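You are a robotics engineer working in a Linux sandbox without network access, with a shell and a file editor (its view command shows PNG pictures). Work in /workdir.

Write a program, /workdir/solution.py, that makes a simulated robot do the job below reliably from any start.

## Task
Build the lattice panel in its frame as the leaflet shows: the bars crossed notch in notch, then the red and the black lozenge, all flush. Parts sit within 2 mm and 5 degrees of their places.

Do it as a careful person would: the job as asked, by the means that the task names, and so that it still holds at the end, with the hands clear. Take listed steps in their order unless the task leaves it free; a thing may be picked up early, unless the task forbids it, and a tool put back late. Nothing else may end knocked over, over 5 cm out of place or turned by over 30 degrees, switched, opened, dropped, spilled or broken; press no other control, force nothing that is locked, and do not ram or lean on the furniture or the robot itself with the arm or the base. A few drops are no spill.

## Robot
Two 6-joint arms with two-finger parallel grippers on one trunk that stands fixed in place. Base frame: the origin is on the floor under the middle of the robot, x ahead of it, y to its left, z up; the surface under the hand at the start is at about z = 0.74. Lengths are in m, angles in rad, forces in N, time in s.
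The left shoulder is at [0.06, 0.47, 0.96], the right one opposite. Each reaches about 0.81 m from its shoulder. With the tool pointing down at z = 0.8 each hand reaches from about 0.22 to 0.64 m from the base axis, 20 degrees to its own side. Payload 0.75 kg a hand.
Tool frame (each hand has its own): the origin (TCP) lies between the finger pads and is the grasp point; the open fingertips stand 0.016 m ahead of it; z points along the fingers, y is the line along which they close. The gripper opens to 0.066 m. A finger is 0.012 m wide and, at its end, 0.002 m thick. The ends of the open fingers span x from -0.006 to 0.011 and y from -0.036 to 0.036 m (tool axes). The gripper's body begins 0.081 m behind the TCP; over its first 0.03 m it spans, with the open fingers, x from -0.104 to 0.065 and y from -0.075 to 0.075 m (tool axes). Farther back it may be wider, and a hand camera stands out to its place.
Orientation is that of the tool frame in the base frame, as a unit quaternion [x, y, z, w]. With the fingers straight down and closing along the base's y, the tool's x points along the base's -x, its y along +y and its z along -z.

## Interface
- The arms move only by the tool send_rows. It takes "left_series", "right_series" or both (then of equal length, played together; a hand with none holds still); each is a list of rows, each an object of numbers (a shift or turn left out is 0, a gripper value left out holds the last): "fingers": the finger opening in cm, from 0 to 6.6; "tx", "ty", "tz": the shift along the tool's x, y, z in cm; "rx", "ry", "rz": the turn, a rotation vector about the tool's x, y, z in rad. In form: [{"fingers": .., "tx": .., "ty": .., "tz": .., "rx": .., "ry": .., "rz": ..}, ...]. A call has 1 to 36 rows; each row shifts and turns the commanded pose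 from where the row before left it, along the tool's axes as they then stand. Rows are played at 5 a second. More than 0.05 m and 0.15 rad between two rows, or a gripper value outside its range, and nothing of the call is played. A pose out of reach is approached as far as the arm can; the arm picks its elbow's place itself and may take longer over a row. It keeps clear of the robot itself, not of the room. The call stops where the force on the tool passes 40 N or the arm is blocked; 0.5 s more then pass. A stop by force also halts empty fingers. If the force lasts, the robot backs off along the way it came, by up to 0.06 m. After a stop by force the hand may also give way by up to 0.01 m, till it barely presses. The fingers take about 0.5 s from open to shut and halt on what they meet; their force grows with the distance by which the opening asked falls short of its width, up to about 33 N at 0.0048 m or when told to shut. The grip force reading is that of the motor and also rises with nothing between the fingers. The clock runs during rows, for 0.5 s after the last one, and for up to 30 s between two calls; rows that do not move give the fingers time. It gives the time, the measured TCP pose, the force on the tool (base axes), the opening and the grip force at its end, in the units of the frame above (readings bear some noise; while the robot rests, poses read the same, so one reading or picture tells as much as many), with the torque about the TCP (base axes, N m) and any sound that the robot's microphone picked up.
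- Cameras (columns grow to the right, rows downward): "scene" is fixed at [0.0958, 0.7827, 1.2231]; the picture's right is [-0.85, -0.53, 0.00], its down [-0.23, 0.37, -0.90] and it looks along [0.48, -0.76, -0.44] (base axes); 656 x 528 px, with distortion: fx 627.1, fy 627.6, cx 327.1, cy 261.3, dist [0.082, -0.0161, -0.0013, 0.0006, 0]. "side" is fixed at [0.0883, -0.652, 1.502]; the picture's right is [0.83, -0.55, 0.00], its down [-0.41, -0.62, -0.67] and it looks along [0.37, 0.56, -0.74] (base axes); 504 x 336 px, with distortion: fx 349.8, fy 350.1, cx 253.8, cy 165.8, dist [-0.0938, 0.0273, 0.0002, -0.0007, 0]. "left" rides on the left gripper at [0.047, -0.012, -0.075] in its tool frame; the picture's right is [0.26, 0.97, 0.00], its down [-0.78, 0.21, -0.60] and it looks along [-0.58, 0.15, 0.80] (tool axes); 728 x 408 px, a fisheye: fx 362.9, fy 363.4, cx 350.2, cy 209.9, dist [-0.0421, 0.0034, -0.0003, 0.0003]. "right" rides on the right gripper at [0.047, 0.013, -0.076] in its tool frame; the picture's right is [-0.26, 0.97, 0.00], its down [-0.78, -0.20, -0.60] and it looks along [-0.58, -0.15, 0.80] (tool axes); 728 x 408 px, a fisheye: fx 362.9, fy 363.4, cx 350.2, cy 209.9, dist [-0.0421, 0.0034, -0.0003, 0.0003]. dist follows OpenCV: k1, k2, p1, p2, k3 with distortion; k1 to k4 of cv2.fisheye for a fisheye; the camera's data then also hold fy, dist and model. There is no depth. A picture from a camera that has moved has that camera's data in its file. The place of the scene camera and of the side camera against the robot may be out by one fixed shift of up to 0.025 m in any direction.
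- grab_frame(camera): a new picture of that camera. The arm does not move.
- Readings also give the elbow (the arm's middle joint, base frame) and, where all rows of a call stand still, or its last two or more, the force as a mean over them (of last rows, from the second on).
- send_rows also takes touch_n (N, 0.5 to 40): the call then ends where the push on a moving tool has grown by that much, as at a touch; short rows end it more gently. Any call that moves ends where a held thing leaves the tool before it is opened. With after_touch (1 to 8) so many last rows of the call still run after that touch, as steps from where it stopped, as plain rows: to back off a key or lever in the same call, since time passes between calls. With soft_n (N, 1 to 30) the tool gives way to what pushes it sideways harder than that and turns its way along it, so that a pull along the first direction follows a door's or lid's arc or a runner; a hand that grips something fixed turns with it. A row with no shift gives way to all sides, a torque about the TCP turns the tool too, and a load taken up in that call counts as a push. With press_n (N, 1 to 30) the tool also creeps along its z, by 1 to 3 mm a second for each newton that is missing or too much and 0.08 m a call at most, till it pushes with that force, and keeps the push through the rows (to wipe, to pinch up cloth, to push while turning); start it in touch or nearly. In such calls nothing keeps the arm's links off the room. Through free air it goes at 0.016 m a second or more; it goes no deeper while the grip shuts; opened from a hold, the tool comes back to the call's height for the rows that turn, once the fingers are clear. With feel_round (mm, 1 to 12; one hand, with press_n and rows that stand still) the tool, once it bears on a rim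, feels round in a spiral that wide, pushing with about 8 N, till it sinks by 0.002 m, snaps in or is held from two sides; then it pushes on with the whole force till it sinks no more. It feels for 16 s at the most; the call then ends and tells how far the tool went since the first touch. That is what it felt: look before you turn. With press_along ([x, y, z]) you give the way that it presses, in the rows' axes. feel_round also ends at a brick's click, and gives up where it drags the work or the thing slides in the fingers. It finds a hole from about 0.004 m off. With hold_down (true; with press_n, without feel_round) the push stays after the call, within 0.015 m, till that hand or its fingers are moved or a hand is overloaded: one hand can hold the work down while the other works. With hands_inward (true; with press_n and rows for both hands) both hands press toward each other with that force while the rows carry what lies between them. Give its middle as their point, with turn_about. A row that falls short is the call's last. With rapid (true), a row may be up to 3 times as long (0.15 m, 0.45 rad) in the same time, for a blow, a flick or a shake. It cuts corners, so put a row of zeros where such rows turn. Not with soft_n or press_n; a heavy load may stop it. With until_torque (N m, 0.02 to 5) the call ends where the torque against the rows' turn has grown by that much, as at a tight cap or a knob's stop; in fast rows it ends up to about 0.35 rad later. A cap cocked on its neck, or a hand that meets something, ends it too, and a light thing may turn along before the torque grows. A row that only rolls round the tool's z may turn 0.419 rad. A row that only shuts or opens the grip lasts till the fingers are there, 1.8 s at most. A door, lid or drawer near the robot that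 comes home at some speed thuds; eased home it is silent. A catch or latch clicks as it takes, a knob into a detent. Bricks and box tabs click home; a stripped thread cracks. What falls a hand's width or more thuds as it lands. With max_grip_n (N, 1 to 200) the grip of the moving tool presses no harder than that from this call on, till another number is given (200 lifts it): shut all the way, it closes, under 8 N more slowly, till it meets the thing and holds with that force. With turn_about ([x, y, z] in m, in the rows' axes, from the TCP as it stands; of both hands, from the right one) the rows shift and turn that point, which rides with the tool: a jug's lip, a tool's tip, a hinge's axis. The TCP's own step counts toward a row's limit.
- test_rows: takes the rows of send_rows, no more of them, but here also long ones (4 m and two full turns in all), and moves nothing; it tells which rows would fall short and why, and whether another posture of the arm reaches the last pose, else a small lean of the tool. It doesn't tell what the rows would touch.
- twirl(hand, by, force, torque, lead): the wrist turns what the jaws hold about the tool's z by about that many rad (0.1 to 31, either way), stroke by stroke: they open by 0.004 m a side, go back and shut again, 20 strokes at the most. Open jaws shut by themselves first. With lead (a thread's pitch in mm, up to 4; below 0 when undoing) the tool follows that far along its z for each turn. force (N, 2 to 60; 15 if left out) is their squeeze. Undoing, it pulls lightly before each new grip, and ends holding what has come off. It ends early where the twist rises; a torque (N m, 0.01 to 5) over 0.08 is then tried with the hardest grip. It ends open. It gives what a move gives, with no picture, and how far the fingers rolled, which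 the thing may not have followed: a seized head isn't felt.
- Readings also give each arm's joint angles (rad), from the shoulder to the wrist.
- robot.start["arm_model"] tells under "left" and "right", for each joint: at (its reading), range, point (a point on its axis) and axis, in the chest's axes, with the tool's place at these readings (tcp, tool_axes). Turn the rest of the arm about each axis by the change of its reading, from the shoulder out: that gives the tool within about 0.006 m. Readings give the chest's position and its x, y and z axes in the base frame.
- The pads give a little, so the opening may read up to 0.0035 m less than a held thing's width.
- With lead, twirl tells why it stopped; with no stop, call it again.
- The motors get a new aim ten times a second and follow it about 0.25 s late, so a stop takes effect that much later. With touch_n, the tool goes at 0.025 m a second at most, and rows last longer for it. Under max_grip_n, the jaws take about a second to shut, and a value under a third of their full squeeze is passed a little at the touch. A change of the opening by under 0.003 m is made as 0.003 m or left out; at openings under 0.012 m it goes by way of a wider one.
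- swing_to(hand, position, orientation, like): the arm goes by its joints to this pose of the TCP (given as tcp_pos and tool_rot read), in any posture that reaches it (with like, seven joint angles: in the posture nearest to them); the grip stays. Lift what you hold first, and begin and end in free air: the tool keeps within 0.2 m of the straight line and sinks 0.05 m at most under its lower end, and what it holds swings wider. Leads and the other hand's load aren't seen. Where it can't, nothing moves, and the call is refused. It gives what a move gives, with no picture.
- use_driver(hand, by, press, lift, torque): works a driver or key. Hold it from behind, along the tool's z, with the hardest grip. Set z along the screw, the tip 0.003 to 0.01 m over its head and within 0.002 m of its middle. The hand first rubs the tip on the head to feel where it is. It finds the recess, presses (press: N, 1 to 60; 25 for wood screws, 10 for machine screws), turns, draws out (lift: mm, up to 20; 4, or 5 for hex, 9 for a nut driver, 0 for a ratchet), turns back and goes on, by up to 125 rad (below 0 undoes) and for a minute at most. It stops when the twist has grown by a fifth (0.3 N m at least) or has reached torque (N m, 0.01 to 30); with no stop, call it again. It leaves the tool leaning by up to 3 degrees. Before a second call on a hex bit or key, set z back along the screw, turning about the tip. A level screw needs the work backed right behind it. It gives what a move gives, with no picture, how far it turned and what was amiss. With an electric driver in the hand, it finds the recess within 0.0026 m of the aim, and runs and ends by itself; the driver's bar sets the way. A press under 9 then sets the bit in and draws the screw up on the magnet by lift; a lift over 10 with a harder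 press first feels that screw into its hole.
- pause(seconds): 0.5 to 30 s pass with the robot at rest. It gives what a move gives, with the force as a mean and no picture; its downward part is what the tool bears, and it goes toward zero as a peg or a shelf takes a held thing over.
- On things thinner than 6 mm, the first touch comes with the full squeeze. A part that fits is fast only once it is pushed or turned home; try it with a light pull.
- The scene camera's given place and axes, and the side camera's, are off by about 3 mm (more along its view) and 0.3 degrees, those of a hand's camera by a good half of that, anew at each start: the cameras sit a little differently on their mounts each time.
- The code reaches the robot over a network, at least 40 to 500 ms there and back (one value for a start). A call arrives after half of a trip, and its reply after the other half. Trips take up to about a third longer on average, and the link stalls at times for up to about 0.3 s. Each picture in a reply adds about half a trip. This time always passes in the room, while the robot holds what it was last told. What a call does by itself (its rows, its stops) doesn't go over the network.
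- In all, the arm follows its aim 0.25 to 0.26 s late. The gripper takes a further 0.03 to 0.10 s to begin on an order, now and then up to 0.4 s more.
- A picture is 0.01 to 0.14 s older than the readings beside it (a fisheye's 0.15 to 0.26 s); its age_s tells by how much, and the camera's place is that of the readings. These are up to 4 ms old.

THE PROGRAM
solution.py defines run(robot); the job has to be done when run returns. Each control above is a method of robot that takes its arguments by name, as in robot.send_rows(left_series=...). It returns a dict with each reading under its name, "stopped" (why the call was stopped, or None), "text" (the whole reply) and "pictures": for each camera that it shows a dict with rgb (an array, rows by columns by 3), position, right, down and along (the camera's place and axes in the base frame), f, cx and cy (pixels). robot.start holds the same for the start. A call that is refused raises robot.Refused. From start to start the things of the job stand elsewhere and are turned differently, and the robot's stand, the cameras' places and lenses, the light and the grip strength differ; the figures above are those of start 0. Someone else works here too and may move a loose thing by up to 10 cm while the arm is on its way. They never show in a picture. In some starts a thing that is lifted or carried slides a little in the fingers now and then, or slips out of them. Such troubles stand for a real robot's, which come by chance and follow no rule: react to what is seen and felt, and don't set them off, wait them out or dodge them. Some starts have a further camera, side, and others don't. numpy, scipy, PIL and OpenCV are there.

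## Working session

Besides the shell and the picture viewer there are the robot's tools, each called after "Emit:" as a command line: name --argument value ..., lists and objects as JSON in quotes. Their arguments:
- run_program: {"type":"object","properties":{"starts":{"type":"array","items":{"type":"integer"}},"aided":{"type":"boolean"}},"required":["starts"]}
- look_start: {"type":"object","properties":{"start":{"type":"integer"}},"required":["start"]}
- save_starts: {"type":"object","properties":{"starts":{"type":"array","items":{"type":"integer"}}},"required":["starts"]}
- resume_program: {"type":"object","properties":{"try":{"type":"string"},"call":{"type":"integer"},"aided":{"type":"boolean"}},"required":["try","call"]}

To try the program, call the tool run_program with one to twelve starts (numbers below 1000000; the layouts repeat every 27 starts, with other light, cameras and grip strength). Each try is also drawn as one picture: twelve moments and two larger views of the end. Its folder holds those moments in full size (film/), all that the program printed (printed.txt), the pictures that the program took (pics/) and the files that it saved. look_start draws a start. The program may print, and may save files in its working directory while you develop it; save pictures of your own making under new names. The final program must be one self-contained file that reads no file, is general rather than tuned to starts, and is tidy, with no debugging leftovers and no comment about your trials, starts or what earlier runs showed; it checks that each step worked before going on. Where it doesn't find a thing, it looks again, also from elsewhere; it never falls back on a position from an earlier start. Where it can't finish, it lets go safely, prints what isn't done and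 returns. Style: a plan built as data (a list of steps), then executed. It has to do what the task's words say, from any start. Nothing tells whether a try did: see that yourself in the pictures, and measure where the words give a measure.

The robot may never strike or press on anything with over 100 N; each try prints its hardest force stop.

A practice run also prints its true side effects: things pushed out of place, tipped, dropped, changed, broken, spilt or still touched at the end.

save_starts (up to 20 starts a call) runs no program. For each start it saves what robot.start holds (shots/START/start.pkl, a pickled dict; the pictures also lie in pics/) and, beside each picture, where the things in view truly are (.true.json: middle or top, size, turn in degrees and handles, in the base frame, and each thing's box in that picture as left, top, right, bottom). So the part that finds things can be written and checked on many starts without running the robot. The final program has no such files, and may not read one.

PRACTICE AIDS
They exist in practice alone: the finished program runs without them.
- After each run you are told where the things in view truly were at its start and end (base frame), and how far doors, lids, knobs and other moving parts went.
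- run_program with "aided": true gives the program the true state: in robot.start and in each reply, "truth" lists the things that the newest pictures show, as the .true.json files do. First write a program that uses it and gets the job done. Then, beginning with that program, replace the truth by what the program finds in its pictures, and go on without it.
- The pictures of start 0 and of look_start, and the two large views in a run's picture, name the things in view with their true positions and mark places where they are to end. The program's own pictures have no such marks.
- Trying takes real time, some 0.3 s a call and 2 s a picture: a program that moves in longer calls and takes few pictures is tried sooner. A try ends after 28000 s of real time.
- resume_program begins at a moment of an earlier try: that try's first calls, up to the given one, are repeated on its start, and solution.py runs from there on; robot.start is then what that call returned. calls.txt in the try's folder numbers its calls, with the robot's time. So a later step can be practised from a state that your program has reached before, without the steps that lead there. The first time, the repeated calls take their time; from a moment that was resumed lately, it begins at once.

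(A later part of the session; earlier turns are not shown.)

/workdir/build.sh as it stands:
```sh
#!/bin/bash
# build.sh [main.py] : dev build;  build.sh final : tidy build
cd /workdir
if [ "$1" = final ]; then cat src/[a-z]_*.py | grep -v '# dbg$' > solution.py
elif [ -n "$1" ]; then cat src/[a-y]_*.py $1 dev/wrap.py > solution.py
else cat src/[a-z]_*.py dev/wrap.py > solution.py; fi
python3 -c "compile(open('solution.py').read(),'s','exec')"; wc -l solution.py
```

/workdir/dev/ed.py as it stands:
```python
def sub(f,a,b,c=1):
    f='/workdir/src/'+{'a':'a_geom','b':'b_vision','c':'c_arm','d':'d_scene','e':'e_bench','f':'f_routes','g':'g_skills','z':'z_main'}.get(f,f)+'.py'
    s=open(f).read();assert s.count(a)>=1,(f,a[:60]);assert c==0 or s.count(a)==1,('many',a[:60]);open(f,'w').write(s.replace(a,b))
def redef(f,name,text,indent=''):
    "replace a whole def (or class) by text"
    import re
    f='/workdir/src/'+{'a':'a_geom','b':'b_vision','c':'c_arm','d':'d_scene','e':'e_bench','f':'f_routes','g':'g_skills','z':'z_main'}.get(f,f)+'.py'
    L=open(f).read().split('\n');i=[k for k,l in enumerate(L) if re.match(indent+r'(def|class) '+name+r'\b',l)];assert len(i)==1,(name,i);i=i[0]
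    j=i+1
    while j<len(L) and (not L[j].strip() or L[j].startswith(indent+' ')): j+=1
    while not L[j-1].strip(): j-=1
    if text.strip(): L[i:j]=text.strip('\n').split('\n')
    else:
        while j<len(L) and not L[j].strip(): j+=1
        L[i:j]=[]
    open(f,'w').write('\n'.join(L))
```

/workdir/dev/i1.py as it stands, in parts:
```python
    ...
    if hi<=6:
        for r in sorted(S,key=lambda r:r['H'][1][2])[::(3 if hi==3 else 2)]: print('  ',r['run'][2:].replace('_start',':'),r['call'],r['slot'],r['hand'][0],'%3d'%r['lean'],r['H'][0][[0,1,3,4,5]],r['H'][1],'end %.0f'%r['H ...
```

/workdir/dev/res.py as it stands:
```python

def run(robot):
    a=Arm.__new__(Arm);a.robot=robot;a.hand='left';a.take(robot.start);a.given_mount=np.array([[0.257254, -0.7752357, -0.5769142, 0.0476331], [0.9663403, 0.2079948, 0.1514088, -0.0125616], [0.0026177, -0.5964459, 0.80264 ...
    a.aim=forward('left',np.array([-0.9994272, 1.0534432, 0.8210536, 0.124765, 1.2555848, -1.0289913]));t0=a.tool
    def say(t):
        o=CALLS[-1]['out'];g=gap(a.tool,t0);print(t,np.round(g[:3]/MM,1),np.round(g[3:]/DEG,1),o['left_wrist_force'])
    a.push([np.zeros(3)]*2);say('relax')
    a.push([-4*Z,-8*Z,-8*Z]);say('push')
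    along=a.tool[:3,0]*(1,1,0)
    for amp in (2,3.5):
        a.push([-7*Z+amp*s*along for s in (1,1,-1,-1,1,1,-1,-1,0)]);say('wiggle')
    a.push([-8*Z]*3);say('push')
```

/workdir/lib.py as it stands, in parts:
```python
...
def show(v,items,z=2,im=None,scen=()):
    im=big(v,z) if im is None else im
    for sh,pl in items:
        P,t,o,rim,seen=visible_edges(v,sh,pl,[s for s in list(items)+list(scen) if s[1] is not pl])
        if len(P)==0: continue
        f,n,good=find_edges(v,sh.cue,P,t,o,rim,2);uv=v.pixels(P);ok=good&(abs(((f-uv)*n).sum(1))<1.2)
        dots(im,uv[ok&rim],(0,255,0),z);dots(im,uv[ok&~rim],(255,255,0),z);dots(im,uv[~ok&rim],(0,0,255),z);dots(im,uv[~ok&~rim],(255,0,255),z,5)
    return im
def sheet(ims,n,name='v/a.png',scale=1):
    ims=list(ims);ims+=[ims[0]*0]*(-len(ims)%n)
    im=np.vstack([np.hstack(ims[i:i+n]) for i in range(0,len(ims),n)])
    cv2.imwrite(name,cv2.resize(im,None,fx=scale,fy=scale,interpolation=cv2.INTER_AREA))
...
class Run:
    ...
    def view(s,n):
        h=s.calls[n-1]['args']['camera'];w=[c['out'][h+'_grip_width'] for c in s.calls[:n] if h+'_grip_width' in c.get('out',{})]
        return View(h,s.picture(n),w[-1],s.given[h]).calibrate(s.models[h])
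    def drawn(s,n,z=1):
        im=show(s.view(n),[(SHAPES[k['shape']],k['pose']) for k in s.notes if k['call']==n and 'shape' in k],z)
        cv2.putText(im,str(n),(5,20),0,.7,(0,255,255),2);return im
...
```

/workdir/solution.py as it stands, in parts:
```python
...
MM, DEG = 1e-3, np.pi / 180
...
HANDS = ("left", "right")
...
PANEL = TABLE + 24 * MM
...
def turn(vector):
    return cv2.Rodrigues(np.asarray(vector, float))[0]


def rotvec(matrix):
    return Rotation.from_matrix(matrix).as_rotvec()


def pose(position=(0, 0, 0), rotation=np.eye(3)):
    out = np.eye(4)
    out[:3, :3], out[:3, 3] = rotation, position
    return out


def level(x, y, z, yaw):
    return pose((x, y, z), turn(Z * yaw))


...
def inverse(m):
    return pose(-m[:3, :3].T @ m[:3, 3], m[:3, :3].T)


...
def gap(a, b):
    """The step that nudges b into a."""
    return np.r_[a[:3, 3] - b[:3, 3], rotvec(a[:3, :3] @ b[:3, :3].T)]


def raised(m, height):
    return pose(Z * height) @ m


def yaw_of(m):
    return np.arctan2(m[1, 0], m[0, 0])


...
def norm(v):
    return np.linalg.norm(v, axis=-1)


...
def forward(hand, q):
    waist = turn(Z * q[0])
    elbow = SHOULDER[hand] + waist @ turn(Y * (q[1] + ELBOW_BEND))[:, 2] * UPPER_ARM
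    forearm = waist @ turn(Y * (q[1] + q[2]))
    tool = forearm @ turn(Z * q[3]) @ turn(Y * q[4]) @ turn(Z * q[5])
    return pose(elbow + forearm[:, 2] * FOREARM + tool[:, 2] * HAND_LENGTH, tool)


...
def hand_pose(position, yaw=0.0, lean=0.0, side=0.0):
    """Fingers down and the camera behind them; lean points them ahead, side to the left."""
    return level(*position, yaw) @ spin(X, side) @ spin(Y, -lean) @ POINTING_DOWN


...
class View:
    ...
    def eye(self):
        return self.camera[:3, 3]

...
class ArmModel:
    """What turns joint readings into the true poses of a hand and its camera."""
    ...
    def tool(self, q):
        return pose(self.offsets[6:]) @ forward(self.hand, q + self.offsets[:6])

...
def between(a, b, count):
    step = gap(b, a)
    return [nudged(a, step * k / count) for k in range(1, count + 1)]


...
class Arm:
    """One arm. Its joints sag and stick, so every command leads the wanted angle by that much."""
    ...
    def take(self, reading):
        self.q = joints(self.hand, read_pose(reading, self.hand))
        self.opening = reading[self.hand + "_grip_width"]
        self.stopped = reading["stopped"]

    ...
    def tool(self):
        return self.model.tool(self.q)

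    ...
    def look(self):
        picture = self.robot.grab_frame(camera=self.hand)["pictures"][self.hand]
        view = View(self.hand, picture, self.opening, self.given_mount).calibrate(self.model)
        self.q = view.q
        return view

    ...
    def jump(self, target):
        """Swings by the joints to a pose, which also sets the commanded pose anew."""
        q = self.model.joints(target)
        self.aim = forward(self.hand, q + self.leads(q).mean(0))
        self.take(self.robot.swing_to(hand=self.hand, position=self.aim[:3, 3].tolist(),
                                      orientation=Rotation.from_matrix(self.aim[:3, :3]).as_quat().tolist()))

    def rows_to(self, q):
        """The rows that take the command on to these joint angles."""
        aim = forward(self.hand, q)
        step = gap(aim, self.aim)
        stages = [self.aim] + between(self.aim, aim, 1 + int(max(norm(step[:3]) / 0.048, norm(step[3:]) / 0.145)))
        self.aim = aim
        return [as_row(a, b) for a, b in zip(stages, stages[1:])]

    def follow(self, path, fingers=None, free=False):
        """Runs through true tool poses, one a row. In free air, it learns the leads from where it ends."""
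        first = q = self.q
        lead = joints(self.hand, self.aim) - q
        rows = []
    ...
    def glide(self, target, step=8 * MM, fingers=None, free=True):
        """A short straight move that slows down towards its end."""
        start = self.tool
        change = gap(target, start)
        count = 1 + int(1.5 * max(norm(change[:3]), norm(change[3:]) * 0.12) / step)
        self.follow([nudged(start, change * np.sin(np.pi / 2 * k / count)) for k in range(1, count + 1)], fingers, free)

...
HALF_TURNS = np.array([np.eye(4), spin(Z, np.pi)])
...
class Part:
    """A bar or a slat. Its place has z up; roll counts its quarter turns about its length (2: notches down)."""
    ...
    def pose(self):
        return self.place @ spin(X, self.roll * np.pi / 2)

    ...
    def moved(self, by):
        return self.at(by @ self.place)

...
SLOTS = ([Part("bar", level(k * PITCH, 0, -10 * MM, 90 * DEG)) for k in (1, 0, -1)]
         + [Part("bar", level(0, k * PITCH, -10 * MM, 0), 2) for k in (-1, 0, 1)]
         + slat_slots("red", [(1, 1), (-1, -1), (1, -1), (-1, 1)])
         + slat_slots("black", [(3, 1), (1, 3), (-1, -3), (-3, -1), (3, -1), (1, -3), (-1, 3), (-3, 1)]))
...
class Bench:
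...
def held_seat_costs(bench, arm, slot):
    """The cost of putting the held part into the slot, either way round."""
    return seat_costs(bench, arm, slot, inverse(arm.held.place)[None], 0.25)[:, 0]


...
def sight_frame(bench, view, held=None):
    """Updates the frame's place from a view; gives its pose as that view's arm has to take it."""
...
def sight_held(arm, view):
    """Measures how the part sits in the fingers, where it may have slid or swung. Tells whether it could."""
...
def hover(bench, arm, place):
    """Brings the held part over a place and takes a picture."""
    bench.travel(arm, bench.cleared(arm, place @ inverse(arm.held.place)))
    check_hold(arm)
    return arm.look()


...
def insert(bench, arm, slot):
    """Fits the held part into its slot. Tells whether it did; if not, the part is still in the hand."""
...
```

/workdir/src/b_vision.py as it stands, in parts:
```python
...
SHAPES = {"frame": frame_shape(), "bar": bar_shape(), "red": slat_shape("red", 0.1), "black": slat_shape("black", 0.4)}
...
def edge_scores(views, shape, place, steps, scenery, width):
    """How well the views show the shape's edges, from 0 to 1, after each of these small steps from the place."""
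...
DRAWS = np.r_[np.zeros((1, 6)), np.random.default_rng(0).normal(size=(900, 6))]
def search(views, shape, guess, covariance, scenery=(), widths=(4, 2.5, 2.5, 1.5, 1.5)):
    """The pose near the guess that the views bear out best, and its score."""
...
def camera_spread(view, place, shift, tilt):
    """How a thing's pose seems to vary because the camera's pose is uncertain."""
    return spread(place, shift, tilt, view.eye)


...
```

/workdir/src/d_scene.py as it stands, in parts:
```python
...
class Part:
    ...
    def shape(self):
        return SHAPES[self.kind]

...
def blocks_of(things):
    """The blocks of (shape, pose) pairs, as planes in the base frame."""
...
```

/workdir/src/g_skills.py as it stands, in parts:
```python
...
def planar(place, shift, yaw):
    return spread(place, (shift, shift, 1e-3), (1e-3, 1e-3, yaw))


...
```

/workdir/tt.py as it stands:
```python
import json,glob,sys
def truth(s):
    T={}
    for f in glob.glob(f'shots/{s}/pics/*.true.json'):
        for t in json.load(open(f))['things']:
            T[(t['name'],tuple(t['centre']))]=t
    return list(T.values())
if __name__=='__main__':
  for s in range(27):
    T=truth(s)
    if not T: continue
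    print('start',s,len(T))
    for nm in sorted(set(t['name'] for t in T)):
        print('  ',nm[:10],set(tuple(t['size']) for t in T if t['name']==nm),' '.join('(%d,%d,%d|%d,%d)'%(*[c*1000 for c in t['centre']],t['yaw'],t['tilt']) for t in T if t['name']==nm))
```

```bash
cd /workdir
cat > dev/e.py <<'E'
import sys;sys.path.insert(0,'dev')
from ed import *
redef('c','as_row','')
redef('c','rows_to','''
    def rows_to(self, q):
        """The rows that take the command on to these joint angles, rounded so that the robot plays them exactly."""
        aim = forward(self.hand, q)
        change, rows = gap(aim, self.aim), []
        for stage in between(self.aim, aim, 1 + int(max(norm(change[:3]) / 0.048, norm(change[3:]) / 0.143))):
            step = inverse(self.aim) @ stage
            shift, rotation = (step[:3, 3] * 100).round(2), rotvec(step[:3, :3]).round(3)
            self.aim = self.aim @ pose(shift / 100, turn(rotation))
            rows.append(dict(zip(("tx", "ty", "tz", "rx", "ry", "rz"), np.r_[shift, rotation].tolist())))
        return rows
''','    ')
sub('c','''        self.stopped = reading["stopped"]''','''        self.stopped = reading["stopped"] or ("out of reach" if "out of reach" in reading["text"] else None)''')
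E
python3 dev/e.py; cat > dev/wrap.py <<'E'

NOTES=[];CALLS=[];BENCH=[]
_init=Bench.__init__
def _i(s,*a): _init(s,*a);BENCH.append(s)
Bench.__init__=_i
def enc(v):
    if isinstance(v,Part): return ('slot',SLOTS.index(v)) if v in SLOTS else ('part',v.kind,v.place,v.roll)
    if isinstance(v,ArmModel): return ('model',dict(vars(v)))
    if isinstance(v,Arm): return ('arm',{k:enc(x) for k,x in vars(v).items() if k!='robot'})
    if isinstance(v,list): return [enc(x) for x in v]
    if isinstance(v,dict): return {k:enc(x) for k,x in v.items()}
    return v.copy() if isinstance(v,np.ndarray) else v
def dec(v,robot=None):
    if isinstance(v,tuple) and v and isinstance(v[0],str):
        if v[0]=='slot': return SLOTS[v[1]]
        if v[0]=='part': return Part(*v[1:])
        if v[0]=='model': return ArmModel(**v[1])
        if v[0]=='arm':
            a=Arm.__new__(Arm);a.__dict__.update(dec(v[1]));a.robot=robot;return a
    if isinstance(v,list): return [dec(x,robot) for x in v]
    if isinstance(v,dict): return {k:dec(x,robot) for k,x in v.items()}
    return v
def restore(state,robot):
    import base64,pickle
    b=Bench({});b.__dict__.update(dec(pickle.loads(base64.b64decode(state)),robot));return b
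def note(tag,**k):
    if BENCH and tag in('step','pick','insert','set_down','trouble','drag','stock','slide'): k['state']=enc(vars(BENCH[-1]))
    NOTES.append(dict(tag=tag,call=len(CALLS),**k))
class Recorder:
    def __init__(s,robot): s.r=robot;s.start=robot.start;s.Refused=robot.Refused
    def __getattr__(s,name):
        def f(**k):
            try: out=getattr(s.r,name)(**k)
            except s.Refused as e:
                CALLS.append(dict(name=name,args=k,refused=str(e)));raise
            CALLS.append(dict(name=name,args=k,out={a:b for a,b in out.items() if a!='pictures'},pics={c:{a:b for a,b in p.items() if a!='rgb'} for c,p in (out.get('pictures') or {}).items()}))
            if len(CALLS)%100==0: dump(s)
            return out
        return f
def dump(s):
    import pickle
    pickle.dump(dict(start={a:b for a,b in s.start.items() if a!='pictures'},pics={c:{a:b for a,b in p.items() if a!='rgb'} for c,p in s.start['pictures'].items()},calls=CALLS,notes=NOTES),open('log.pkl','wb'))
_run=run
def run(robot):
    import time,traceback;t=time.time();r=Recorder(robot)
    try: _run(r)
    except Exception: print(traceback.format_exc()[-900:])
    dump(r);print('real %.0f cpu %.0f calls %d'%(time.time()-t,time.process_time(),len(CALLS)))
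E
cat > dev/rs.py <<'E'
from lib import *
import base64
# rs.py RUN CALL main.py [z]: builds solution.py with STATE = the bench at that call
R=Run(sys.argv[1]);c=int(sys.argv[2]);N=[n for n in R.notes if n['call']<=c]
S=[n['state'] for n in N if n['call']==c and 'state' in n]
if S: S=S[-1]
else:
    last=lambda tag:[n for n in N if n['tag']==tag][-1]
    ins=last('insert');st=last('stock');arms={}
    for h in HANDS:
        f=[n for n in N if n['tag']=='follow' and n['hand']==h][-1]
        o=[k['out'] for k in R.calls[:c] if h+'_grip_width' in k.get('out',{})][-1]
        slot=SLOTS[ins['slot']]
        arms[h]=('arm',dict(hand=h,q=f['got'],opening=o[h+'_grip_width'],stopped=None,aim=forward(h,f['wanted']+f['lead']),given_mount=R.given[h],model=('model',vars(R.models[h])),lead_error=np.zeros((2,6)),
            held=('part',slot.kind,ins['held'],slot.roll) if h==ins['hand'] and ins['call']==c else None))
    fr=last('frame')['pose'] if [n for n in N if n['tag']=='frame'] else last('cal')['frame']
    S=dict(arms=arms,frame=level(*fr[:2,3],PANEL,yaw_of(fr)),home=last('cal')['frame'],filled=[('slot',k) for k in range(ins['slot'])],fixtures=st['fixtures'],leaflet=st['leaflet'],table=st['table'])
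open('dev/res.py','w').write('\nSTATE=%r\n'%base64.b64encode(pickle.dumps(S))+(open('src/z_main.py').read() if 'z' in sys.argv[4:] else '')+open(sys.argv[3]).read())
os.system('./build.sh dev/res.py')
E
cat > dev/x20.py <<'E'
np.set_printoptions(precision=1,suppress=True,linewidth=200)
def mm(v): return np.r_[v[:3]/MM,v[3:]/DEG]
def run(robot):
    b=restore(STATE,robot);arm=b.arms['left'];slot=SLOTS[4]
    t=robot.pause(seconds=0.5);arm.jump(arm.tool);print('jump took',CALLS[-1]['out']['clock']-t['clock'])
    way=held_seat_costs(b,arm,slot).argmin()
    def seen(tag,seat):
        v=arm.look();before=inverse(seat)@v.tool@arm.held.place
        sight_held(arm,v);sup=NOTES[-1]['support'];fr=sight_frame(b,v,arm.held.moved(v.tool));s=fr@slot.place@HALF_TURNS[way]
        print('  ',tag,'arm',mm(gap(before,np.eye(4))),'eye',mm(gap(inverse(s)@v.tool@arm.held.place,np.eye(4))),'%.2f'%sup,'frame',mm(gap(s,seat))[[0,1,5]]);return s
    for dx,dy,dw in ((0,0,0),(0,1,0),(0,-1,0),(1,0,0),(-1,0,0),(0,0,.6),(0,2,0),(0,-2,0),(2,0,0),(-2,0,0),(0,1,.6),(0,0,-1)):
        v=hover(b,arm,b.frame@slot.place@HALF_TURNS[way]);sight_held(arm,v)
        seat=sight_frame(b,v,arm.held.moved(v.tool))@slot.place@HALF_TURNS[way]
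        at=lambda z:seat@level(dx*MM,dy*MM,z*MM,dw*DEG)@inverse(arm.held.place)
        now=lambda:mm(gap(inverse(seat)@arm.tool@arm.held.place,np.eye(4)))
        arm.glide(at(24),8*MM);print((dx,dy,dw),'hover',now())
        arm.follow([at(z) for z in (22,19.5,17,15,14)]);seat=seen('14',seat)
        if now()[2]<17:
            arm.follow([at(z) for z in (12,10,8,6,5)]);seat=seen('5',seat)
        arm.glide(raised(arm.tool,24*MM),6*MM)
    # keep-out
    arm=b.arms['right']
    for x0,y0,yaw,lean in ((.33,.03,-90,15),(.33,.03,0,0),(.33,.03,90,15),(.33,.03,0,15),(.33,.03,0,-15),(.33,-.15,-90,15),(.33,-.15,0,15),(.33,-.3,0,15)):
        a=hand_pose((x0,y0,.765),yaw*DEG,lean*DEG);P=[arm.aim]+[pose(-X*.006*k)@a for k in range(30)]
        rows=[dict(zip(("tx","ty","tz","rx","ry","rz"),np.r_[(inverse(p)@q)[:3,3]*100,rotvec((inverse(p)@q)[:3,:3])].tolist())) for p,q in zip(P,P[1:])]
        print((x0,y0,yaw,lean),[l[:150] for l in robot.test_rows(right_series=rows)['text'].split('\n') if 'row' in l][:1])
E
./r dev/rs.py 020_start3 261 dev/x20.py
```

```text
1745 solution.py
```

Emit:
resume_program --try "020_start3" --call 261 --aided true

```text
start 3: the program ran to its end; ended at 743 s after 102 calls; force stops 0; side effects: lattice bar1 is still touched; picture: runs/021_start3/film.png
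truly, at the start (base frame, m): lattice frame middle [0.491, 0.094, 0.752], turned -89.0 degrees; notched lattice bar middle [0.434, 0.455, 0.756], turned 2.0 degrees; notched lattice bar middle [0.435, 0.421, 0.756], turned 2.0 degrees; notched lattice bar middle [0.436, 0.387, 0.756], turned 2.0 degrees; notched lattice bar middle [0.437, 0.353, 0.756], turned 2.0 degrees; notched lattice bar middle [0.438, 0.319, 0.756], turned 2.0 degrees; notched lattice bar middle [0.439, 0.285, 0.756], turned 2.0 degrees; red lacquered slat middle [0.3, -0.276, 0.749], turned 84.0 degrees; red lacquered slat middle [0.637, -0.317, 0.749], turned 178.0 degrees; red lacquered slat middle [0.512, -0.183, 0.755], turned 0.0 degrees; red lacquered slat middle [0.707, -0.211, 0.749], turned -48.0 degrees; black lacquered slat middle [0.523, -0.384, 0.749], turned -45.0 degrees; black lacquered slat middle [0.308, -0.157, 0.749], turned -71.0 degrees; black lacquered slat middle [0.573, -0.064, 0.749], turned 172.0 degrees; black lacquered slat middle [0.408, -0.285, 0.755], turned 0.0 degrees; black lacquered slat middle [0.512, -0.115, 0.755], turned 0.0 degrees
truly, at the end (base frame, m): lattice frame middle [0.397, 0.067, 0.752], turned -89.0 degrees; notched lattice bar middle [0.398, 0.009, 0.754], turned 1.0 degrees; notched lattice bar middle [0.399, 0.064, 0.793], turned 0.0 degrees; notched lattice bar middle [0.437, 0.382, 0.756], turned 2.0 degrees; notched lattice bar middle [0.455, 0.068, 0.754], turned -89.0 degrees; notched lattice bar middle [0.398, 0.066, 0.754], turned -89.0 degrees; notched lattice bar middle [0.339, 0.065, 0.754], turned -89.0 degrees; red lacquered slat middle [0.3, -0.276, 0.749], turned 84.0 degrees; red lacquered slat middle [0.637,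 -0.317, 0.749], turned 178.0 degrees; red lacquered slat middle [0.512, -0.183, 0.755], turned 0.0 degrees; red lacquered slat middle [0.707, -0.211, 0.749], turned -48.0 degrees; black lacquered slat middle [0.523, -0.384, 0.749], turned -45.0 degrees; black lacquered slat middle [0.308, -0.157, 0.749], turned -71.0 degrees; black lacquered slat middle [0.644, -0.119, 0.749], turned -134.0 degrees; black lacquered slat middle [0.408, -0.285, 0.755], turned 0.0 degrees; black lacquered slat middle [0.512, -0.115, 0.755], turned 0.0 degrees
4] 0.96 frame [ 0.  -0.4  0.1]
(2, 0, 0) hover [ 2.2  0.5 23.9  0.1  0.1  0. ]
   14 arm [ 2.6 -0.3 15.9 -0.2 -0.3 -0. ] eye [ 2.7  0.2 15.7 -0.9 -1.   0.1] 0.89 frame [-0.1 -0.3  0. ]
   5 arm [ 4.5 -0.5 11.4 -0.2 -0.2 -0. ] eye [ 3.7 -0.1 11.1 -0.4 -1.5  0.1] 0.89 frame [ 0.4 -0.1  0. ]
(-2, 0, 0) hover [-1.5  0.1 23.5  0.  -0.2 -0.2]
   14 arm [-1.2  0.3 13.8 -0.1 -0.2  0.2] eye [-1.4  0.3 13.2 -0.8 -0.6 -0.1] 0.96 frame [-0.   0.   0.1]
   5 arm [-1.2  0.3  4.4  0.4  0.1  0.1] eye [-1.   0.2  4.2  0.2 -0.2 -0. ] 0.87 frame [-0.1  0.1  0.1]
(0, 1, 0.6) hover [ 0.3  0.8 24.3 -0.1 -0.1  0.6]
   14 arm [ 0.5  0.6 16.4 -0.2 -0.3  0.6] eye [ 0.3  0.8 16.3 -0.7 -0.4  0.5] 0.94 frame [ 0.  -0.2  0.1]
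   5 arm [-0.3  0.2  5.4  0.  -0.1  0.1] eye [-0.1  0.4  5.2 -0.1 -0.3  0.4] 0.84 frame [-0.3 -0.2 -0.2]
(0, 0, -1) hover [ 0.5  1.1 24.1 -0.  -0.2 -1. ]
   14 arm [ 0.2 -1.2 15.5 -0.3 -0.3 -0.8] eye [-0.1 -1.1 15.8 -0.8 -0.6 -0.9] 0.90 frame [ 0.1 -0.   0.1]
   5 arm [-0.6 -1.8  9.7 -0.  -0.3 -1.3] eye [-0.9 -1.7 10.  -0.2 -1.7 -0.9] 0.90 frame [0.2 0.  0. ]
(0.33, 0.03, -90, 15) ['right hand would fall short: row 1, 2, 3, 4, 5, 6, 7, 8, 9, 10, 11, 12, 13, 14, 15, 16, 17, 18, 19, 20, 21, 22, 23, 24, 25, 26, 27, 28, 29, 30 (row 1:']
(0.33, 0.03, 0, 0) ['right hand would fall short: row 1, 2, 3, 4, 5, 6, 7, 8, 9, 10, 11, 18, 19, 20, 21, 22, 23, 24, 25, 26, 27, 28, 29, 30 (row 1: the arm would meet the ']
(0.33, 0.03, 90, 15) ['right hand would fall short: row 1, 2, 3, 4, 5, 6, 7, 8, 9, 10, 11, 12, 13, 14, 15, 16, 17, 18, 19, 20, 21, 22, 23, 24, 25, 26, 27, 28, 29, 30 (row 1:']
(0.33, 0.03, 0, 15) ['right hand would fall short: row 1, 13, 14, 15, 16, 17, 18, 19, 20, 21, 22, 23, 24, 25, 26, 27, 28, 29, 30 (row 1: the arm would meet the other arm; s']
(0.33, 0.03, 0, -15) ['right hand would fall short: row 1, 2, 3, 4, 5, 6, 7, 8, 9, 10, 11, 12, 13, 14, 15, 16, 17, 18, 19, 20, 21, 22, 23, 24, 25, 26, 27, 28, 29, 30 (row 1:']
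(0.33, -0.15, -90, 15) ["right hand would fall short: row 15, 16, 17, 18, 19, 20, 21, 22, 23, 24, 25, 26, 27, 28, 29, 30 (row 15: the arm would meet the robot's body; short by"]
(0.33, -0.15, 0, 15) ["right hand would fall short: row 13, 14, 15, 16, 17, 18, 19, 20, 21, 22, 23, 24, 25, 26, 27, 28, 29, 30 (row 13: the arm would meet the robot's body; "]
(0.33, -0.3, 0, 15) ["right hand would fall short: row 13, 14, 15, 16, 17, 18, 19, 20, 21, 22, 23, 24, 25, 26, 27, 28, 29, 30 (row 13: the arm would meet the robot's body; "]
real 392 cpu 4 calls 102
```

```bash
cd /workdir && head -26 runs/021_start3/printed.txt
```

```text
jump took 1.2000000000000455
(0, 0, 0) hover [-0.8  4.1 21.6  0.6  0.3  0.4]
   14 arm [-0.2  0.6 13.6 -0.1 -0.1  0.2] eye [-0.5  0.4 12.7 -0.4  0.8 -0.2] 0.91 frame [0.1 0.  0.1]
   5 arm [ 0.7 -0.7 12.1 -0.1 -0.3 -0.3] eye [ 0.4 -0.8 11.6  0.6  1.  -0.4] 0.81 frame [0.3 0.1 0. ]
(0, 1, 0) hover [-1.1  1.3 23.8 -0.1  0.2  0.1]
   14 arm [-1.2  0.  15.  -0.2  0.  -0.2] eye [-1.3 -0.1 14.5  0.2  0.8 -0.2] 0.91 frame [0.1 0.  0.1]
   5 arm [-0.2 -0.7 11.7 -0.2 -0.2 -0.3] eye [-0.3 -0.6 11.2 -0.4  1.1 -0.5] 0.82 frame [ 0.1 -0.1 -0. ]
(0, -1, 0) hover [-0.8 -1.1 23.9  0.1  0.2 -0.1]
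   14 arm [ 0.4 -0.6 14.7  0.   0.1  0. ] eye [ 0.3 -0.4 14.   0.1  0.6 -0. ] 0.96 frame [ 0.1 -0.1  0.1]
   5 arm [ 1.7 -0.4 11.4  0.2 -0.2  0. ] eye [-6.2 -0.4 11.2  0.5  1.5 -0.2] 0.86 frame [8.2 0.  0. ]
(1, 0, 0) hover [ 0.7  0.4 24.2 -0.1  0.  -0.1]
   14 arm [-0.1  0.4 13.2  0.2  0.1 -0.2] eye [ 0.9  0.7 12.9  0.7  0.3 -0.1] 0.96 frame [-1.1 -0.3  0.1]
   5 arm [-0.   0.7  4.8  0.  -0.2 -0. ] eye [-0.7  0.8  4.9 -0.4  0.1  0.1] 0.85 frame [ 0.5  0.  -0.1]
(-1, 0, 0) hover [-1.6  1.4 23.4  0.3  0.2  0.1]
   14 arm [-0.9  0.5 13.7  0.2 -0.   0.1] eye [-0.8  0.9 13.4 -0.4 -0.2 -0.1] 0.95 frame [-0.2 -0.3  0.1]
   5 arm [-0.3  0.1  6.   0.2 -0.1 -0. ] eye [-0.7  0.2  5.9  0.1 -0.  -0.1] 0.89 frame [ 0.2 -0.2  0. ]
(0, 0, 0.6) hover [ 0.3 -0.5 24.9  0.1 -0.2  0.5]
   14 arm [ 0.3 -0.3 17.   0.3 -0.2  0.4] eye [ 0.2  0.  16.9  0.  -0.2  0.2] 0.93 frame [ 0.1 -0.2  0.1]
   5 arm [ 0.5 -1.4  9.7 -0.2 -0.3  0.2] eye [ 0.5  0.1  9.9 -0.5 -1.   0.5] 0.94 frame [ 0.1 -1.3 -0.1]
(0, 2, 0) hover [-0.3  2.3 24.6  0.2  0.1 -0.2]
   14 arm [ 0.5  1.7 18.   0.  -0.1 -0.2] eye [ 0.4  1.9 17.9 -0.4  0.1 -0.7] 0.93 frame [ 0.1 -0.2  0.1]
(0, -2, 0) hover [-1.3  0.7 21.7  0.3  0.4 -0. ]
   14 arm [ 1.8 -4.9 19.  -0.6 -0.7 -0.2] eye [ 1.9 -4.5 18.5 -0.7 -0.5 -0.4] 0.96 frame [ 0.  -0.4  0.1]
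(2, 0, 0) hover [ 2.2  0.5 23.9  0.1  0.1  0. ]
   14 arm [ 2.6 -0.3 15.9 -0.2 -0.3 -0. ] eye [ 2.7  0.2 15.7 -0.9 -1.   0.1] 0.89 frame [-0.1 -0.3  0. ]
   5 arm [ 4.5 -0.5 11.4 -0.2 -0.2 -0. ] eye [ 3.7 -0.1 11.1 -0.4 -1.5  0.1] 0.89 frame [ 0.4 -0.1  0. ]
```

```bash
cd /workdir && cat > dev/i5.py <<'E'
from lib import *
np.set_printoptions(precision=1,suppress=True,linewidth=200)
R=Run('021_start3','020_start3')
for f in [n for n in R.notes if n['tag']=='follow' and n['free']][:34]:
    print(f['call'],'n%d'%f['n'],'move',(f['wanted']-f['first'])*1e3,'err',(f['got']-f['wanted'])*1e3,'cmd-got',(f['wanted']+f['lead']-f['got'])*1e3, gap(f['tool'],f['target'])[:3]/MM)
print(f['got'])
E
./r dev/i5.py
```

```text
3 n4 move [  2.  -55.7  -3.6 -18.5  66.9  32.9] err [ 1.1 -0.4  5.9 -6.4 -0.8  3.3] cmd-got [  1.3 -34.8  -6.4   4.2   4.3  -0.8] [-1.5  1.4 -1.7]
5 n9 move [  2.1  88.3  11.4  24.3 -99.  -30.2] err [ 1.8  0.9  6.9  2.4  5.1 -5.9] cmd-got [ 0.5 -7.7 -7.4 -0.2 -8.6  3.4] [-0.8  3.9 -2.3]
10 n7 move [  0.  -46.1  -6.8 -14.5  50.3  22.1] err [ 0.3  2.7 -4.  -1.3  1.9 -0.4] cmd-got [ -2.  -38.6  -8.5  -0.1   1.7   2.5] [ 0.3 -0.5 -0.3]
11 n5 move [ -4.2 -75.2   6.5   0.5  50.9   4. ] err [-0.6 -0.6  2.7 -0.3 -2.6 -0.6] cmd-got [ -1.8 -34.7  -3.2   2.3  -1.5  -1.2] [-0.6  0.  -0.4]
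13 n9 move [ -8.   87.9  22.9  59.1 -95.4 -65.6] err [-0.  -2.5  4.7 -4.  -2.8 -0.1] cmd-got [-2.3 -4.2 -5.5  5.9 -1.  -1.6] [-1.1  0.4 -0.2]
18 n7 move [  0.  -47.3  -5.9 -19.3  49.3  27.9] err [-0.9  3.3 -2.5  3.8  2.5 -8.8] cmd-got [  0.5 -39.2  -9.5  -5.1   0.8  10.9] [ 0.2  0.1 -0.9]
19 n5 move [ -7.  -66.4 -13.9  -0.7  76.1  15.5] err [ 1.  -0.2 -0.3 -6.2  0.3  3.7] cmd-got [-3.3 -6.6 -1.1  8.6 -3.7 -5.4] [-0.4 -0.1 -0.1]
21 n9 move [ -9.4  90.3  21.7  64.5 -97.6 -76.8] err [ 0.  -0.  -1.1 -6.   2.5  6.4] cmd-got [-2.4 -6.2 -0.2  9.1 -6.  -8.5] [-0.7 -0.1 -0. ]
26 n7 move [  0.  -47.9  -5.1 -22.5  47.4  32.6] err [-1.  -2.3  3.6  1.5 -3.6  1.5] cmd-got [ -1.5 -34.  -15.4  -3.2   6.7   1.7] [-0.5 -0.1  0.3]
27 n5 move [  4.9 -61.9 -14.5   0.8  55.4  18.2] err [ 2.1 -0.8  3.1 -3.3 -3.5  2.3] cmd-got [ 0.1 -5.5 -4.4  7.2 -0.3 -5.3] [ 0.1  0.7 -0.6]
29 n9 move [ -5.9  94.6  13.6  72.1 -90.2 -80.3] err [ 0.8 -3.1  4.7 -1.  -4.3  0.8] cmd-got [-3.3 -3.1 -6.3  4.9  0.9 -4. ] [-0.3  0.4  0.3]
34 n7 move [  0.  -49.9  -2.  -28.4  44.3  39.2] err [ 0.2 -0.1 -2.  -0.3  3.2 -0. ] cmd-got [  0.  -36.   -9.7  -1.6   0.3   3.1] [0.3 0.1 0.6]
35 n5 move [ -1.8 -73.4 -26.  -40.1  90.   65.8] err [-0.4  0.7  4.2 -1.1 -3.9  3.1] cmd-got [ -2.   -6.6 -15.7   5.1   7.   -0.1] [-0.9  0.4 -1.6]
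37 n9 move [   1.8   79.4   37.    55.6 -115.   -86. ] err [ 0.1  0.8 -0.6 -3.7  6.8  3. ] cmd-got [ 1.9 -6.4 -1.   7.8 -9.6 -6.3] [-0.6  1.2 -0.5]
42 n7 move [  0.  -49.8  -2.1 -28.1  44.1  39.1] err [-1.2 -0.   0.6  0.6 -2.   0.3] cmd-got [ -1.  -36.1 -12.6  -2.5   5.6   2.3] [-0.4 -0.6 -0.1]
43 n5 move [  1.8 -75.9 -21.1 -42.5  84.9  61. ] err [-2.1  2.5 -0.3 -1.5  1.3 -0.3] cmd-got [  4.2 -16.3 -11.7   6.    2.5  -3.4] [-1.2 -0.3 -1.3]
45 n9 move [   3.7   81.4   34.2   55.1 -116.   -86.8] err [-1.  -0.3 -2.   3.1  2.5 -0.7] cmd-got [ 3.  -6.6  0.5  1.6 -6.1 -3. ] [ 0.3 -0.5  0.9]
50 n7 move [  0.  -49.5  -2.8 -29.4  44.3  40.5] err [ 0.  -2.  -1.6  2.2 -0.3 -1.3] cmd-got [  2.  -34.  -10.3  -4.1   4.    3.9] [ 0.7 -0.8  1.6]
51 n4 move [  4.7 -64.7 -27.6 -69.2  89.5  96.5] err [-0.8 -3.4  5.6 -4.5 -1.2 -1.3] cmd-got [  2.8 -31.6 -17.4   2.3   4.9   4. ] [-1.6  0.6 -0.2]
53 n9 move [  11.1   84.6   26.4   31.7 -110.4  -51.1] err [-0.1 -1.5  0.  -1.9  3.   5.9] cmd-got [ 2.2 -5.5 -1.3  6.3 -7.  -9.5] [-0.3  0.3  0.6]
56 n7 move [  0.  -48.   -5.7 -26.7  47.1  37.1] err [-0.4  1.1  1.3  3.  -0.1 -6. ] cmd-got [  1.7 -36.1 -13.7  -4.7   3.9   8.9] [-0.1  0.5 -0.7]
57 n4 move [ -5.8 -44.7 -34.2 -27.6  80.5  34.9] err [ 2.  -7.6 11.9  0.3 -7.3  5.4] cmd-got [ -4.5   0.6 -24.5   4.3  11.2  -9.6] [-0.4  1.9  0.6]
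59 n10 move [ -3.1  97.5   8.6  46.9 -96.1 -75.1] err [ 1.9 -0.5  8.2 -4.5 -1.6  4.7] cmd-got [ -4.6  -5.5 -14.    9.   -2.7  -9.6] [-1.2  2.6 -2.2]
62 n7 move [  0.  -47.8  -5.5 -27.4  46.2  38. ] err [ 0.8 -0.2 -2.4 -3.   2.1  5.7] cmd-got [ -2.2 -35.2 -11.6   0.9   2.6  -2.1] [ 0.3 -0.2  0.6]
63 n4 move [ -0.  -56.9  -5.9 -30.6  71.3  38.7] err [-2.  -3.4  7.5  2.1 -6.2 -9.3] cmd-got [  1.  -31.2  -8.8  -3.7  10.7   3.8] [-1.3  0.  -0.2]
65 n9 move [  4.2  94.6  13.6  53.1 -97.5 -63.4] err [ 0.9 -0.1  0.2 -1.3  0.8  2. ] cmd-got [ 1.2 -5.8 -1.5  6.4 -5.  -6.4] [ 0.2  0.5 -0.1]
70 n7 move [ -0.  -48.4  -3.8 -25.8  45.6  36.2] err [-0.6  2.2 -1.4 -1.2  2.3  1.1] cmd-got [ -1.2 -37.4 -12.3  -0.7   2.9   1.9] [-0.4  0.1 -0.8]
71 n4 move [  2.  -67.2 -26.2 -66.5  91.9  81. ] err [  1.9  -4.9   9.1   0.9 -10.6  -0.7] cmd-got [  0.2 -29.9 -22.6  -2.7  15.5   3.5] [0.2 0.7 0.1]
73 n9 move [   2.7   83.2   27.6   18.6 -105.1  -50.5] err [ 0.2  0.7  1.6  4.8 -3.7 -0.6] cmd-got [ 1.7 -6.7 -2.9  0.4 -0.5 -4. ] [ 0.5  0.1 -0.5]
78 n7 move [ -0.  -48.3  -3.  -21.3  46.4  30.7] err [-0.3  0.8 -3.7 -3.1  5.4  6.7] cmd-got [ -2.4 -36.  -10.9   1.3   0.9  -3.8] [-0.2 -0.2  0.4]
79 n5 move [  3.5 -77.3 -20.2 -35.1  83.1  50.2] err [-0.9  3.2 -1.  -2.  -4.5 -0.1] cmd-got [  2.7 -37.6  -0.5   0.4   0.7  -4.4] [-0.4 -1.2 -1.4]
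81 n9 move [   4.2   78.4   32.5   32.2 -103.6  -59.9] err [-0.  -1.   1.3  2.6 -3.  -3.5] cmd-got [ 1.9 -5.2 -2.7  2.  -0.3 -1. ] [ 0.3 -0.2  0.3]
86 n7 move [ -0.  -48.1  -3.4 -20.8  46.8  30. ] err [-0.8  1.1 -2.2 -1.4  1.4  3.3] cmd-got [ -0.3 -36.8 -12.    0.1   4.1  -1.2] [-0.3 -0.6 -0. ]
87 n5 move [  2.6 -75.5 -22.8 -37.2  89.4  59.3] err [-3.8  0.7  2.   7.5 -1.7 -8.2] cmd-got [  5.7 -35.6 -15.9  -8.6   7.1   9.9] [-0.8 -0.5 -0.5]
[-1.   0.6  1.5  0.3  0.9 -1.2]
```

```bash
cd /workdir && cat > dev/j1.py <<'E'
from lib import *
np.set_printoptions(precision=1,suppress=True,linewidth=200)
# frame sightings with large steps
for d,base in [('021_start3','020_start3')]+[(os.path.basename(d),None) for d in sorted(glob.glob('runs/020_*'))]:
    R=Run(d,base);F=[n for n in R.notes if n['tag']=='frame']
    S=np.array([n['support'] for n in F]);print(d,len(F),'support pct',np.percentile(S,[0,5,25,50]).round(2)*100,' big:',' '.join('%d:%.0f,%.0f|%.0f s%.0f/%.0f'%(n['call'],*n['step'][:2]/MM,n['step'][5]/DEG,n['support']*100,n['seen']*100) for n in F if norm(n['step'][:2])>4*MM or n['support']<.66))
R=Run('021_start3','020_start3');sheet([R.drawn(n) for n in (23,25)],2)
E
./r dev/j1.py
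```

```text
021_start3 35 support pct [55. 73. 76. 92.]  big: 25:0,-0|0 s55/18 25:8,0|0 s76/18
020_start1 48 support pct [76. 87. 94. 97.]  big: 
020_start13 69 support pct [ 6. 77. 89. 96.]  big: 64:-2,5|0 s97/36 406:0,-1|0 s6/22 406:1,-8|1 s96/22
020_start15 53 support pct [59. 80. 92. 95.]  big: 241:-0,-6|-1 s59/33 241:-7,-6|-1 s97/31 263:-5,-3|0 s93/29 431:-5,-3|0 s71/44
020_start19 50 support pct [49. 80. 93. 96.]  big: 77:-2,4|0 s96/36 115:-0,5|-0 s89/58 359:-4,3|-0 s63/35 369:-1,0|-0 s49/21 525:4,2|0 s95/47
020_start20 44 support pct [46. 80. 91. 95.]  big: 174:-1,4|-1 s46/36 174:-8,4|-1 s91/36
020_start22 40 support pct [85. 88. 94. 97.]  big: 
020_start3 36 support pct [69. 70. 89. 96.]  big: 106:0,5|1 s96/38 146:0,8|-1 s89/60 322:8,-0|0 s69/44
020_start6 46 support pct [43. 85. 92. 97.]  big: 117:-0,5|-0 s84/29 166:3,-1|-2 s43/59 166:-14,-1|-2 s88/58
020_start8 44 support pct [83. 88. 94. 97.]  big: 
```

View /workdir/v/a.png

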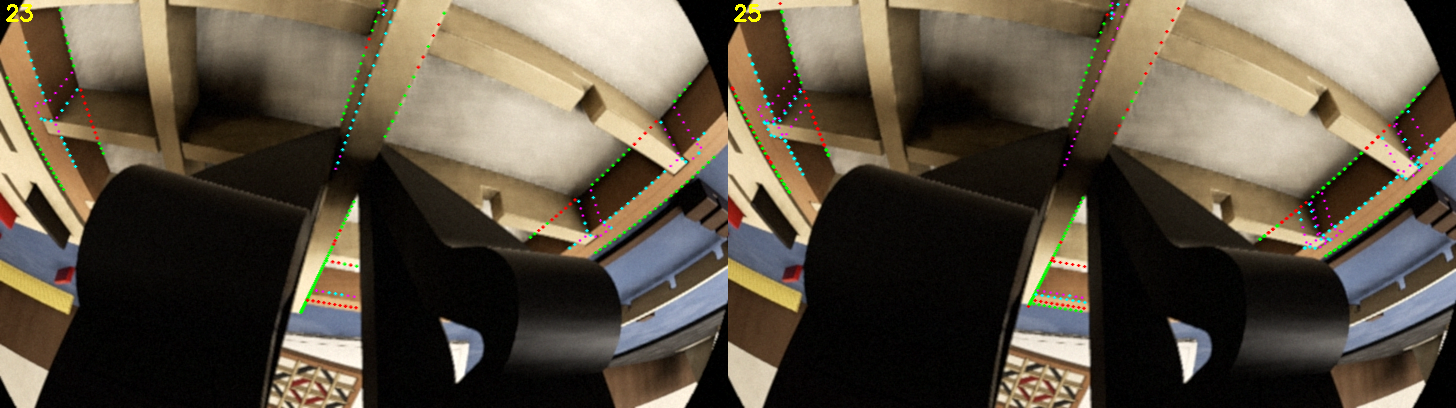

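```bash
cd /workdir && cat > dev/j2.py <<'E'
from lib import *
import copy
np.set_printoptions(precision=1,suppress=True,linewidth=200)
def joined(n):
    s=copy.copy(SHAPES['frame']);E=[s.edges]
    for k in SLOTS[:n]:
        e=k.shape.edges@k.pose[:3,:3].T;e[:,0]+=k.pose[:3,3];E.append(e)
    s.edges=np.concatenate(E);s.blocks=np.concatenate([s.blocks,blocks_of([(k.shape,k.pose) for k in SLOTS[:n]])]);s.cue='bar';return s
J=[joined(n) for n in range(7)];out=[];ims=[]
for d in sys.argv[1:]:
    R=Run(d);N=R.notes
    for i,n in enumerate(N):
        if n['tag']!='insert' or n['slot']<3: continue
        j=next((k for k in range(i+1,len(N)) if N[k]['tag'] in('insert','slot','set_down','trouble','step')),len(N))
        F=[k for k in N[i:j] if k['tag']=='frame'];H=[k['at'] for k in N[i:j] if k['tag']=='height'];hd=[k for k in N[i:j] if k['tag']=='held']
        if not F or len(H)<2: continue
        v=R.view(F[-1]['call']);fr=F[-1]['pose'];sh=J[min(6,n['slot'])];slot=SLOTS[n['slot']]
        held=hd[0]['pose'] if hd[0]['support']>.55 else slot.at(hd[0]['guess']).pose
        scen=[(slot.shape,held)]+[(k.shape,fr@k.pose) for k in SLOTS[6:n['slot']]]
        t=time.time();p,sc=search([v],sh,fr,planar(fr,1.5,.3)+camera_spread(v,fr,.5,.15),scen);t=time.time()-t
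        s0=edge_scores([v],sh,fr,DRAWS[:1],scen,1.5)[0]
        seat=slot.place
        if (inverse(fr@seat)@held)[0,0]<0: seat=seat@HALF_TURNS[1]
        g=gap(inverse(fr@seat)@p@seat,np.eye(4));g=np.r_[g[:3]/MM,g[3:]/DEG]
        out.append(np.r_[n['slot'],g,H[1][2]/MM,H[-1][2]/MM,H[1][:2]/MM,sc,s0,t])
        if norm(g[:2])>1.1:
            print(d[9:],n['call'],n['slot'],g,'%.2f>%.2f'%(s0,sc),'at',H[1][:3]/MM,'end %.0f'%(H[-1][2]/MM))
            ims+=[show(v,[(sh,q)],1,scen=scen) for q in(fr,p)]
out=np.array(out)
for m in (out[:,0]<6,out[:,0]>=6): print(m.sum(),'sd',out[m,1:7].std(0).round(2)*10,'mean',out[m,1:7].mean(0)*10,out[m,-3:].mean(0)*100)
sheet(ims[:6],2)
E
./r dev/j2.py 020_start13 020_start3 020_start19 020_start6 020_start20
```

```text
13 118 3 [ 4.3 -0.3 -0.4 -0.  -0.1 -0.4] 0.32>0.80 at [ 0.7 -0.9 11.5] end -3
13 148 3 [-5.2  0.3 -0.4  0.   0.1 -0.1] 0.22>0.36 at [ 1.  -1.4 17.9] end 17
13 158 3 [-4.1 -0.3 -0.3 -0.   0.1 -0.2] 0.30>0.35 at [ 0.8 -0.5 18.4] end 17
13 168 3 [-2.9 -0.2 -0.3  0.   0.1  0.1] 0.24>0.38 at [ 0.8 -0.3 15.6] end -4
13 219 3 [-2.6 -0.1 -0.2  0.   0.   0. ] 0.14>0.26 at [-0.1 -1.6 19.1] end 8
13 248 3 [-6.8 -0.5 -0.2 -0.   0.1  0.3] 0.12>0.28 at [-0.3  0.5 13.4] end 10
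13 417 4 [-1.2 -0.  -0.3 -0.   0.1  0.1] 0.33>0.49 at [ 2.4 -3.1 17.7] end 18
3 251 4 [ 2.1 -0.1 -0.1 -0.   0.  -0. ] 0.33>0.39 at [ 1.6 -2.7 18.9] end 19
3 261 4 [ 9.6 -0.3  0.2 -0.  -0.2 -0. ] 0.33>0.75 at [-0.2  0.4 12.6] end 10
3 273 4 [ 9.  -0.  -0.   0.1 -0.1  0.2] 0.33>0.74 at [ 0.8  0.3 12.6] end 9
3 299 4 [ 1.2  0.  -0.3  0.  -0.   0.1] 0.36>0.40 at [ 1.  -0.8 16.8] end 7
19 344 12 [-4.4 -2.1  1.   0.1 -0.  -0.6] 0.53>0.78 at [ 1.1  1.3 16.7] end -2
19 417 15 [-0.5  1.1  0.2 -0.  -0.  -0.1] 0.74>0.85 at [ 0.2 -0.1 12.6] end 9
53 sd [24.1  3.3  2.   0.3  0.5  1.1] mean [ 0.6 -0.8 -1.3  0.   0.1  0. ] [60.7 55.1 16.9]
54 sd [6.2 5.1 2.1 0.3 0.4 1.2] mean [-2.3  0.5  0.5 -0.  -0.1  0.2] [81.7 78.4 18.7]
```

```bash
cd /workdir && cat >> dev/j2.py <<'E'
sheet(ims[0:2]+ims[16:18],2)
E
./r dev/j2.py 020_start13 020_start3 >/dev/null; cat > dev/t1.py <<'E'
from lib import *
R=Run('020_start3')
for n in R.notes:
    if n['tag']=='frame' and n['call']<340: print(n['call'],'(%.1f %.1f %.1f)'%(*n['pose'][:2,3]/MM,yaw_of(n['pose'])/DEG),end=' ')
R=Run('021_start3','020_start3');print()
for n in R.notes:
    if n['tag']=='frame' : 
        T=[t for t in R.calls[n['call']-1]['out'].get('truth',[]) if 'frame' in t['name']]
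        print(n['call'],'(%.1f %.1f)'%(*n['pose'][:2,3]/MM,),T and T[0]['centre'][:2],end=' ')
E
./r dev/t1.py
```

```text
75 (495.1 91.5 0.7) 85 (387.2 54.5 1.6) 94 (386.9 53.6 1.5) 106 (387.3 58.5 2.4) 115 (387.5 58.2 2.5) 125 (387.0 60.5 2.3) 134 (387.3 60.0 2.3) 146 (387.3 68.4 1.3) 156 (387.2 68.2 1.2) 170 (387.3 67.9 1.2) 183 (387.7 67.7 1.2) 191 (388.2 66.6 1.2) 201 (387.8 67.3 1.2) 214 (388.1 67.0 1.2) 224 (388.5 66.8 1.2) 253 (389.7 66.4 0.6) 263 (390.4 66.2 0.5) 275 (390.8 66.5 0.6) 301 (390.9 66.3 0.5) 314 (391.0 66.1 0.5) 322 (399.3 65.9 0.6) 330 (399.8 65.4 0.7) 338 (400.3 65.0 0.8) 
4 (391.1 66.5) [0.396, 0.068] 7 (391.2 66.5) [0.396, 0.068] 9 (391.5 66.6) [0.396, 0.068] 12 (391.4 66.3) [0.396, 0.068] 15 (391.5 66.3) [0.396, 0.068] 17 (391.7 66.3) [0.396, 0.068] 20 (391.4 66.4) [0.396, 0.068] 23 (391.4 66.2) [0.396, 0.068] 25 (391.8 66.1) [0.397, 0.068] 25 (399.6 66.2) [0.397, 0.068] 28 (400.5 66.2) [0.397, 0.068] 31 (399.5 65.9) [0.397, 0.068] 33 (400.0 65.9) [0.397, 0.068] 36 (400.1 66.8) [0.396, 0.068] 39 (399.9 66.5) [0.396, 0.068] 41 (400.2 66.3) [0.396, 0.068] 44 (400.1 66.4) [0.396, 0.068] 47 (400.2 66.2) [0.396, 0.068] 49 (400.2 64.9) [0.397, 0.067] 52 (401.0 65.2) [0.397, 0.067] 55 (401.1 64.9) [0.397, 0.067] 58 (400.9 65.4) [0.397, 0.067] 61 (400.9 65.0) [0.397, 0.067] 64 (401.1 65.3) [0.397, 0.067] 67 (401.0 65.0) [0.397, 0.067] 69 (401.4 64.9) [0.397, 0.067] 72 (401.1 64.9) [0.397, 0.067] 75 (401.1 64.9) [0.397, 0.067] 77 (401.0 65.0) [0.397, 0.067] 80 (400.7 65.4) [0.397, 0.067] 83 (400.8 65.2) [0.397, 0.067] 85 (400.4 65.1) [0.397, 0.067] 88 (401.0 65.3) [0.397, 0.067] 91 (401.1 65.3) [0.397, 0.067] 93 (401.3 65.3) [0.397, 0.067] 
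```

View /workdir/v/a.png

```text
The path /workdir/v/a.png does not exist. Please provide a valid path.
```

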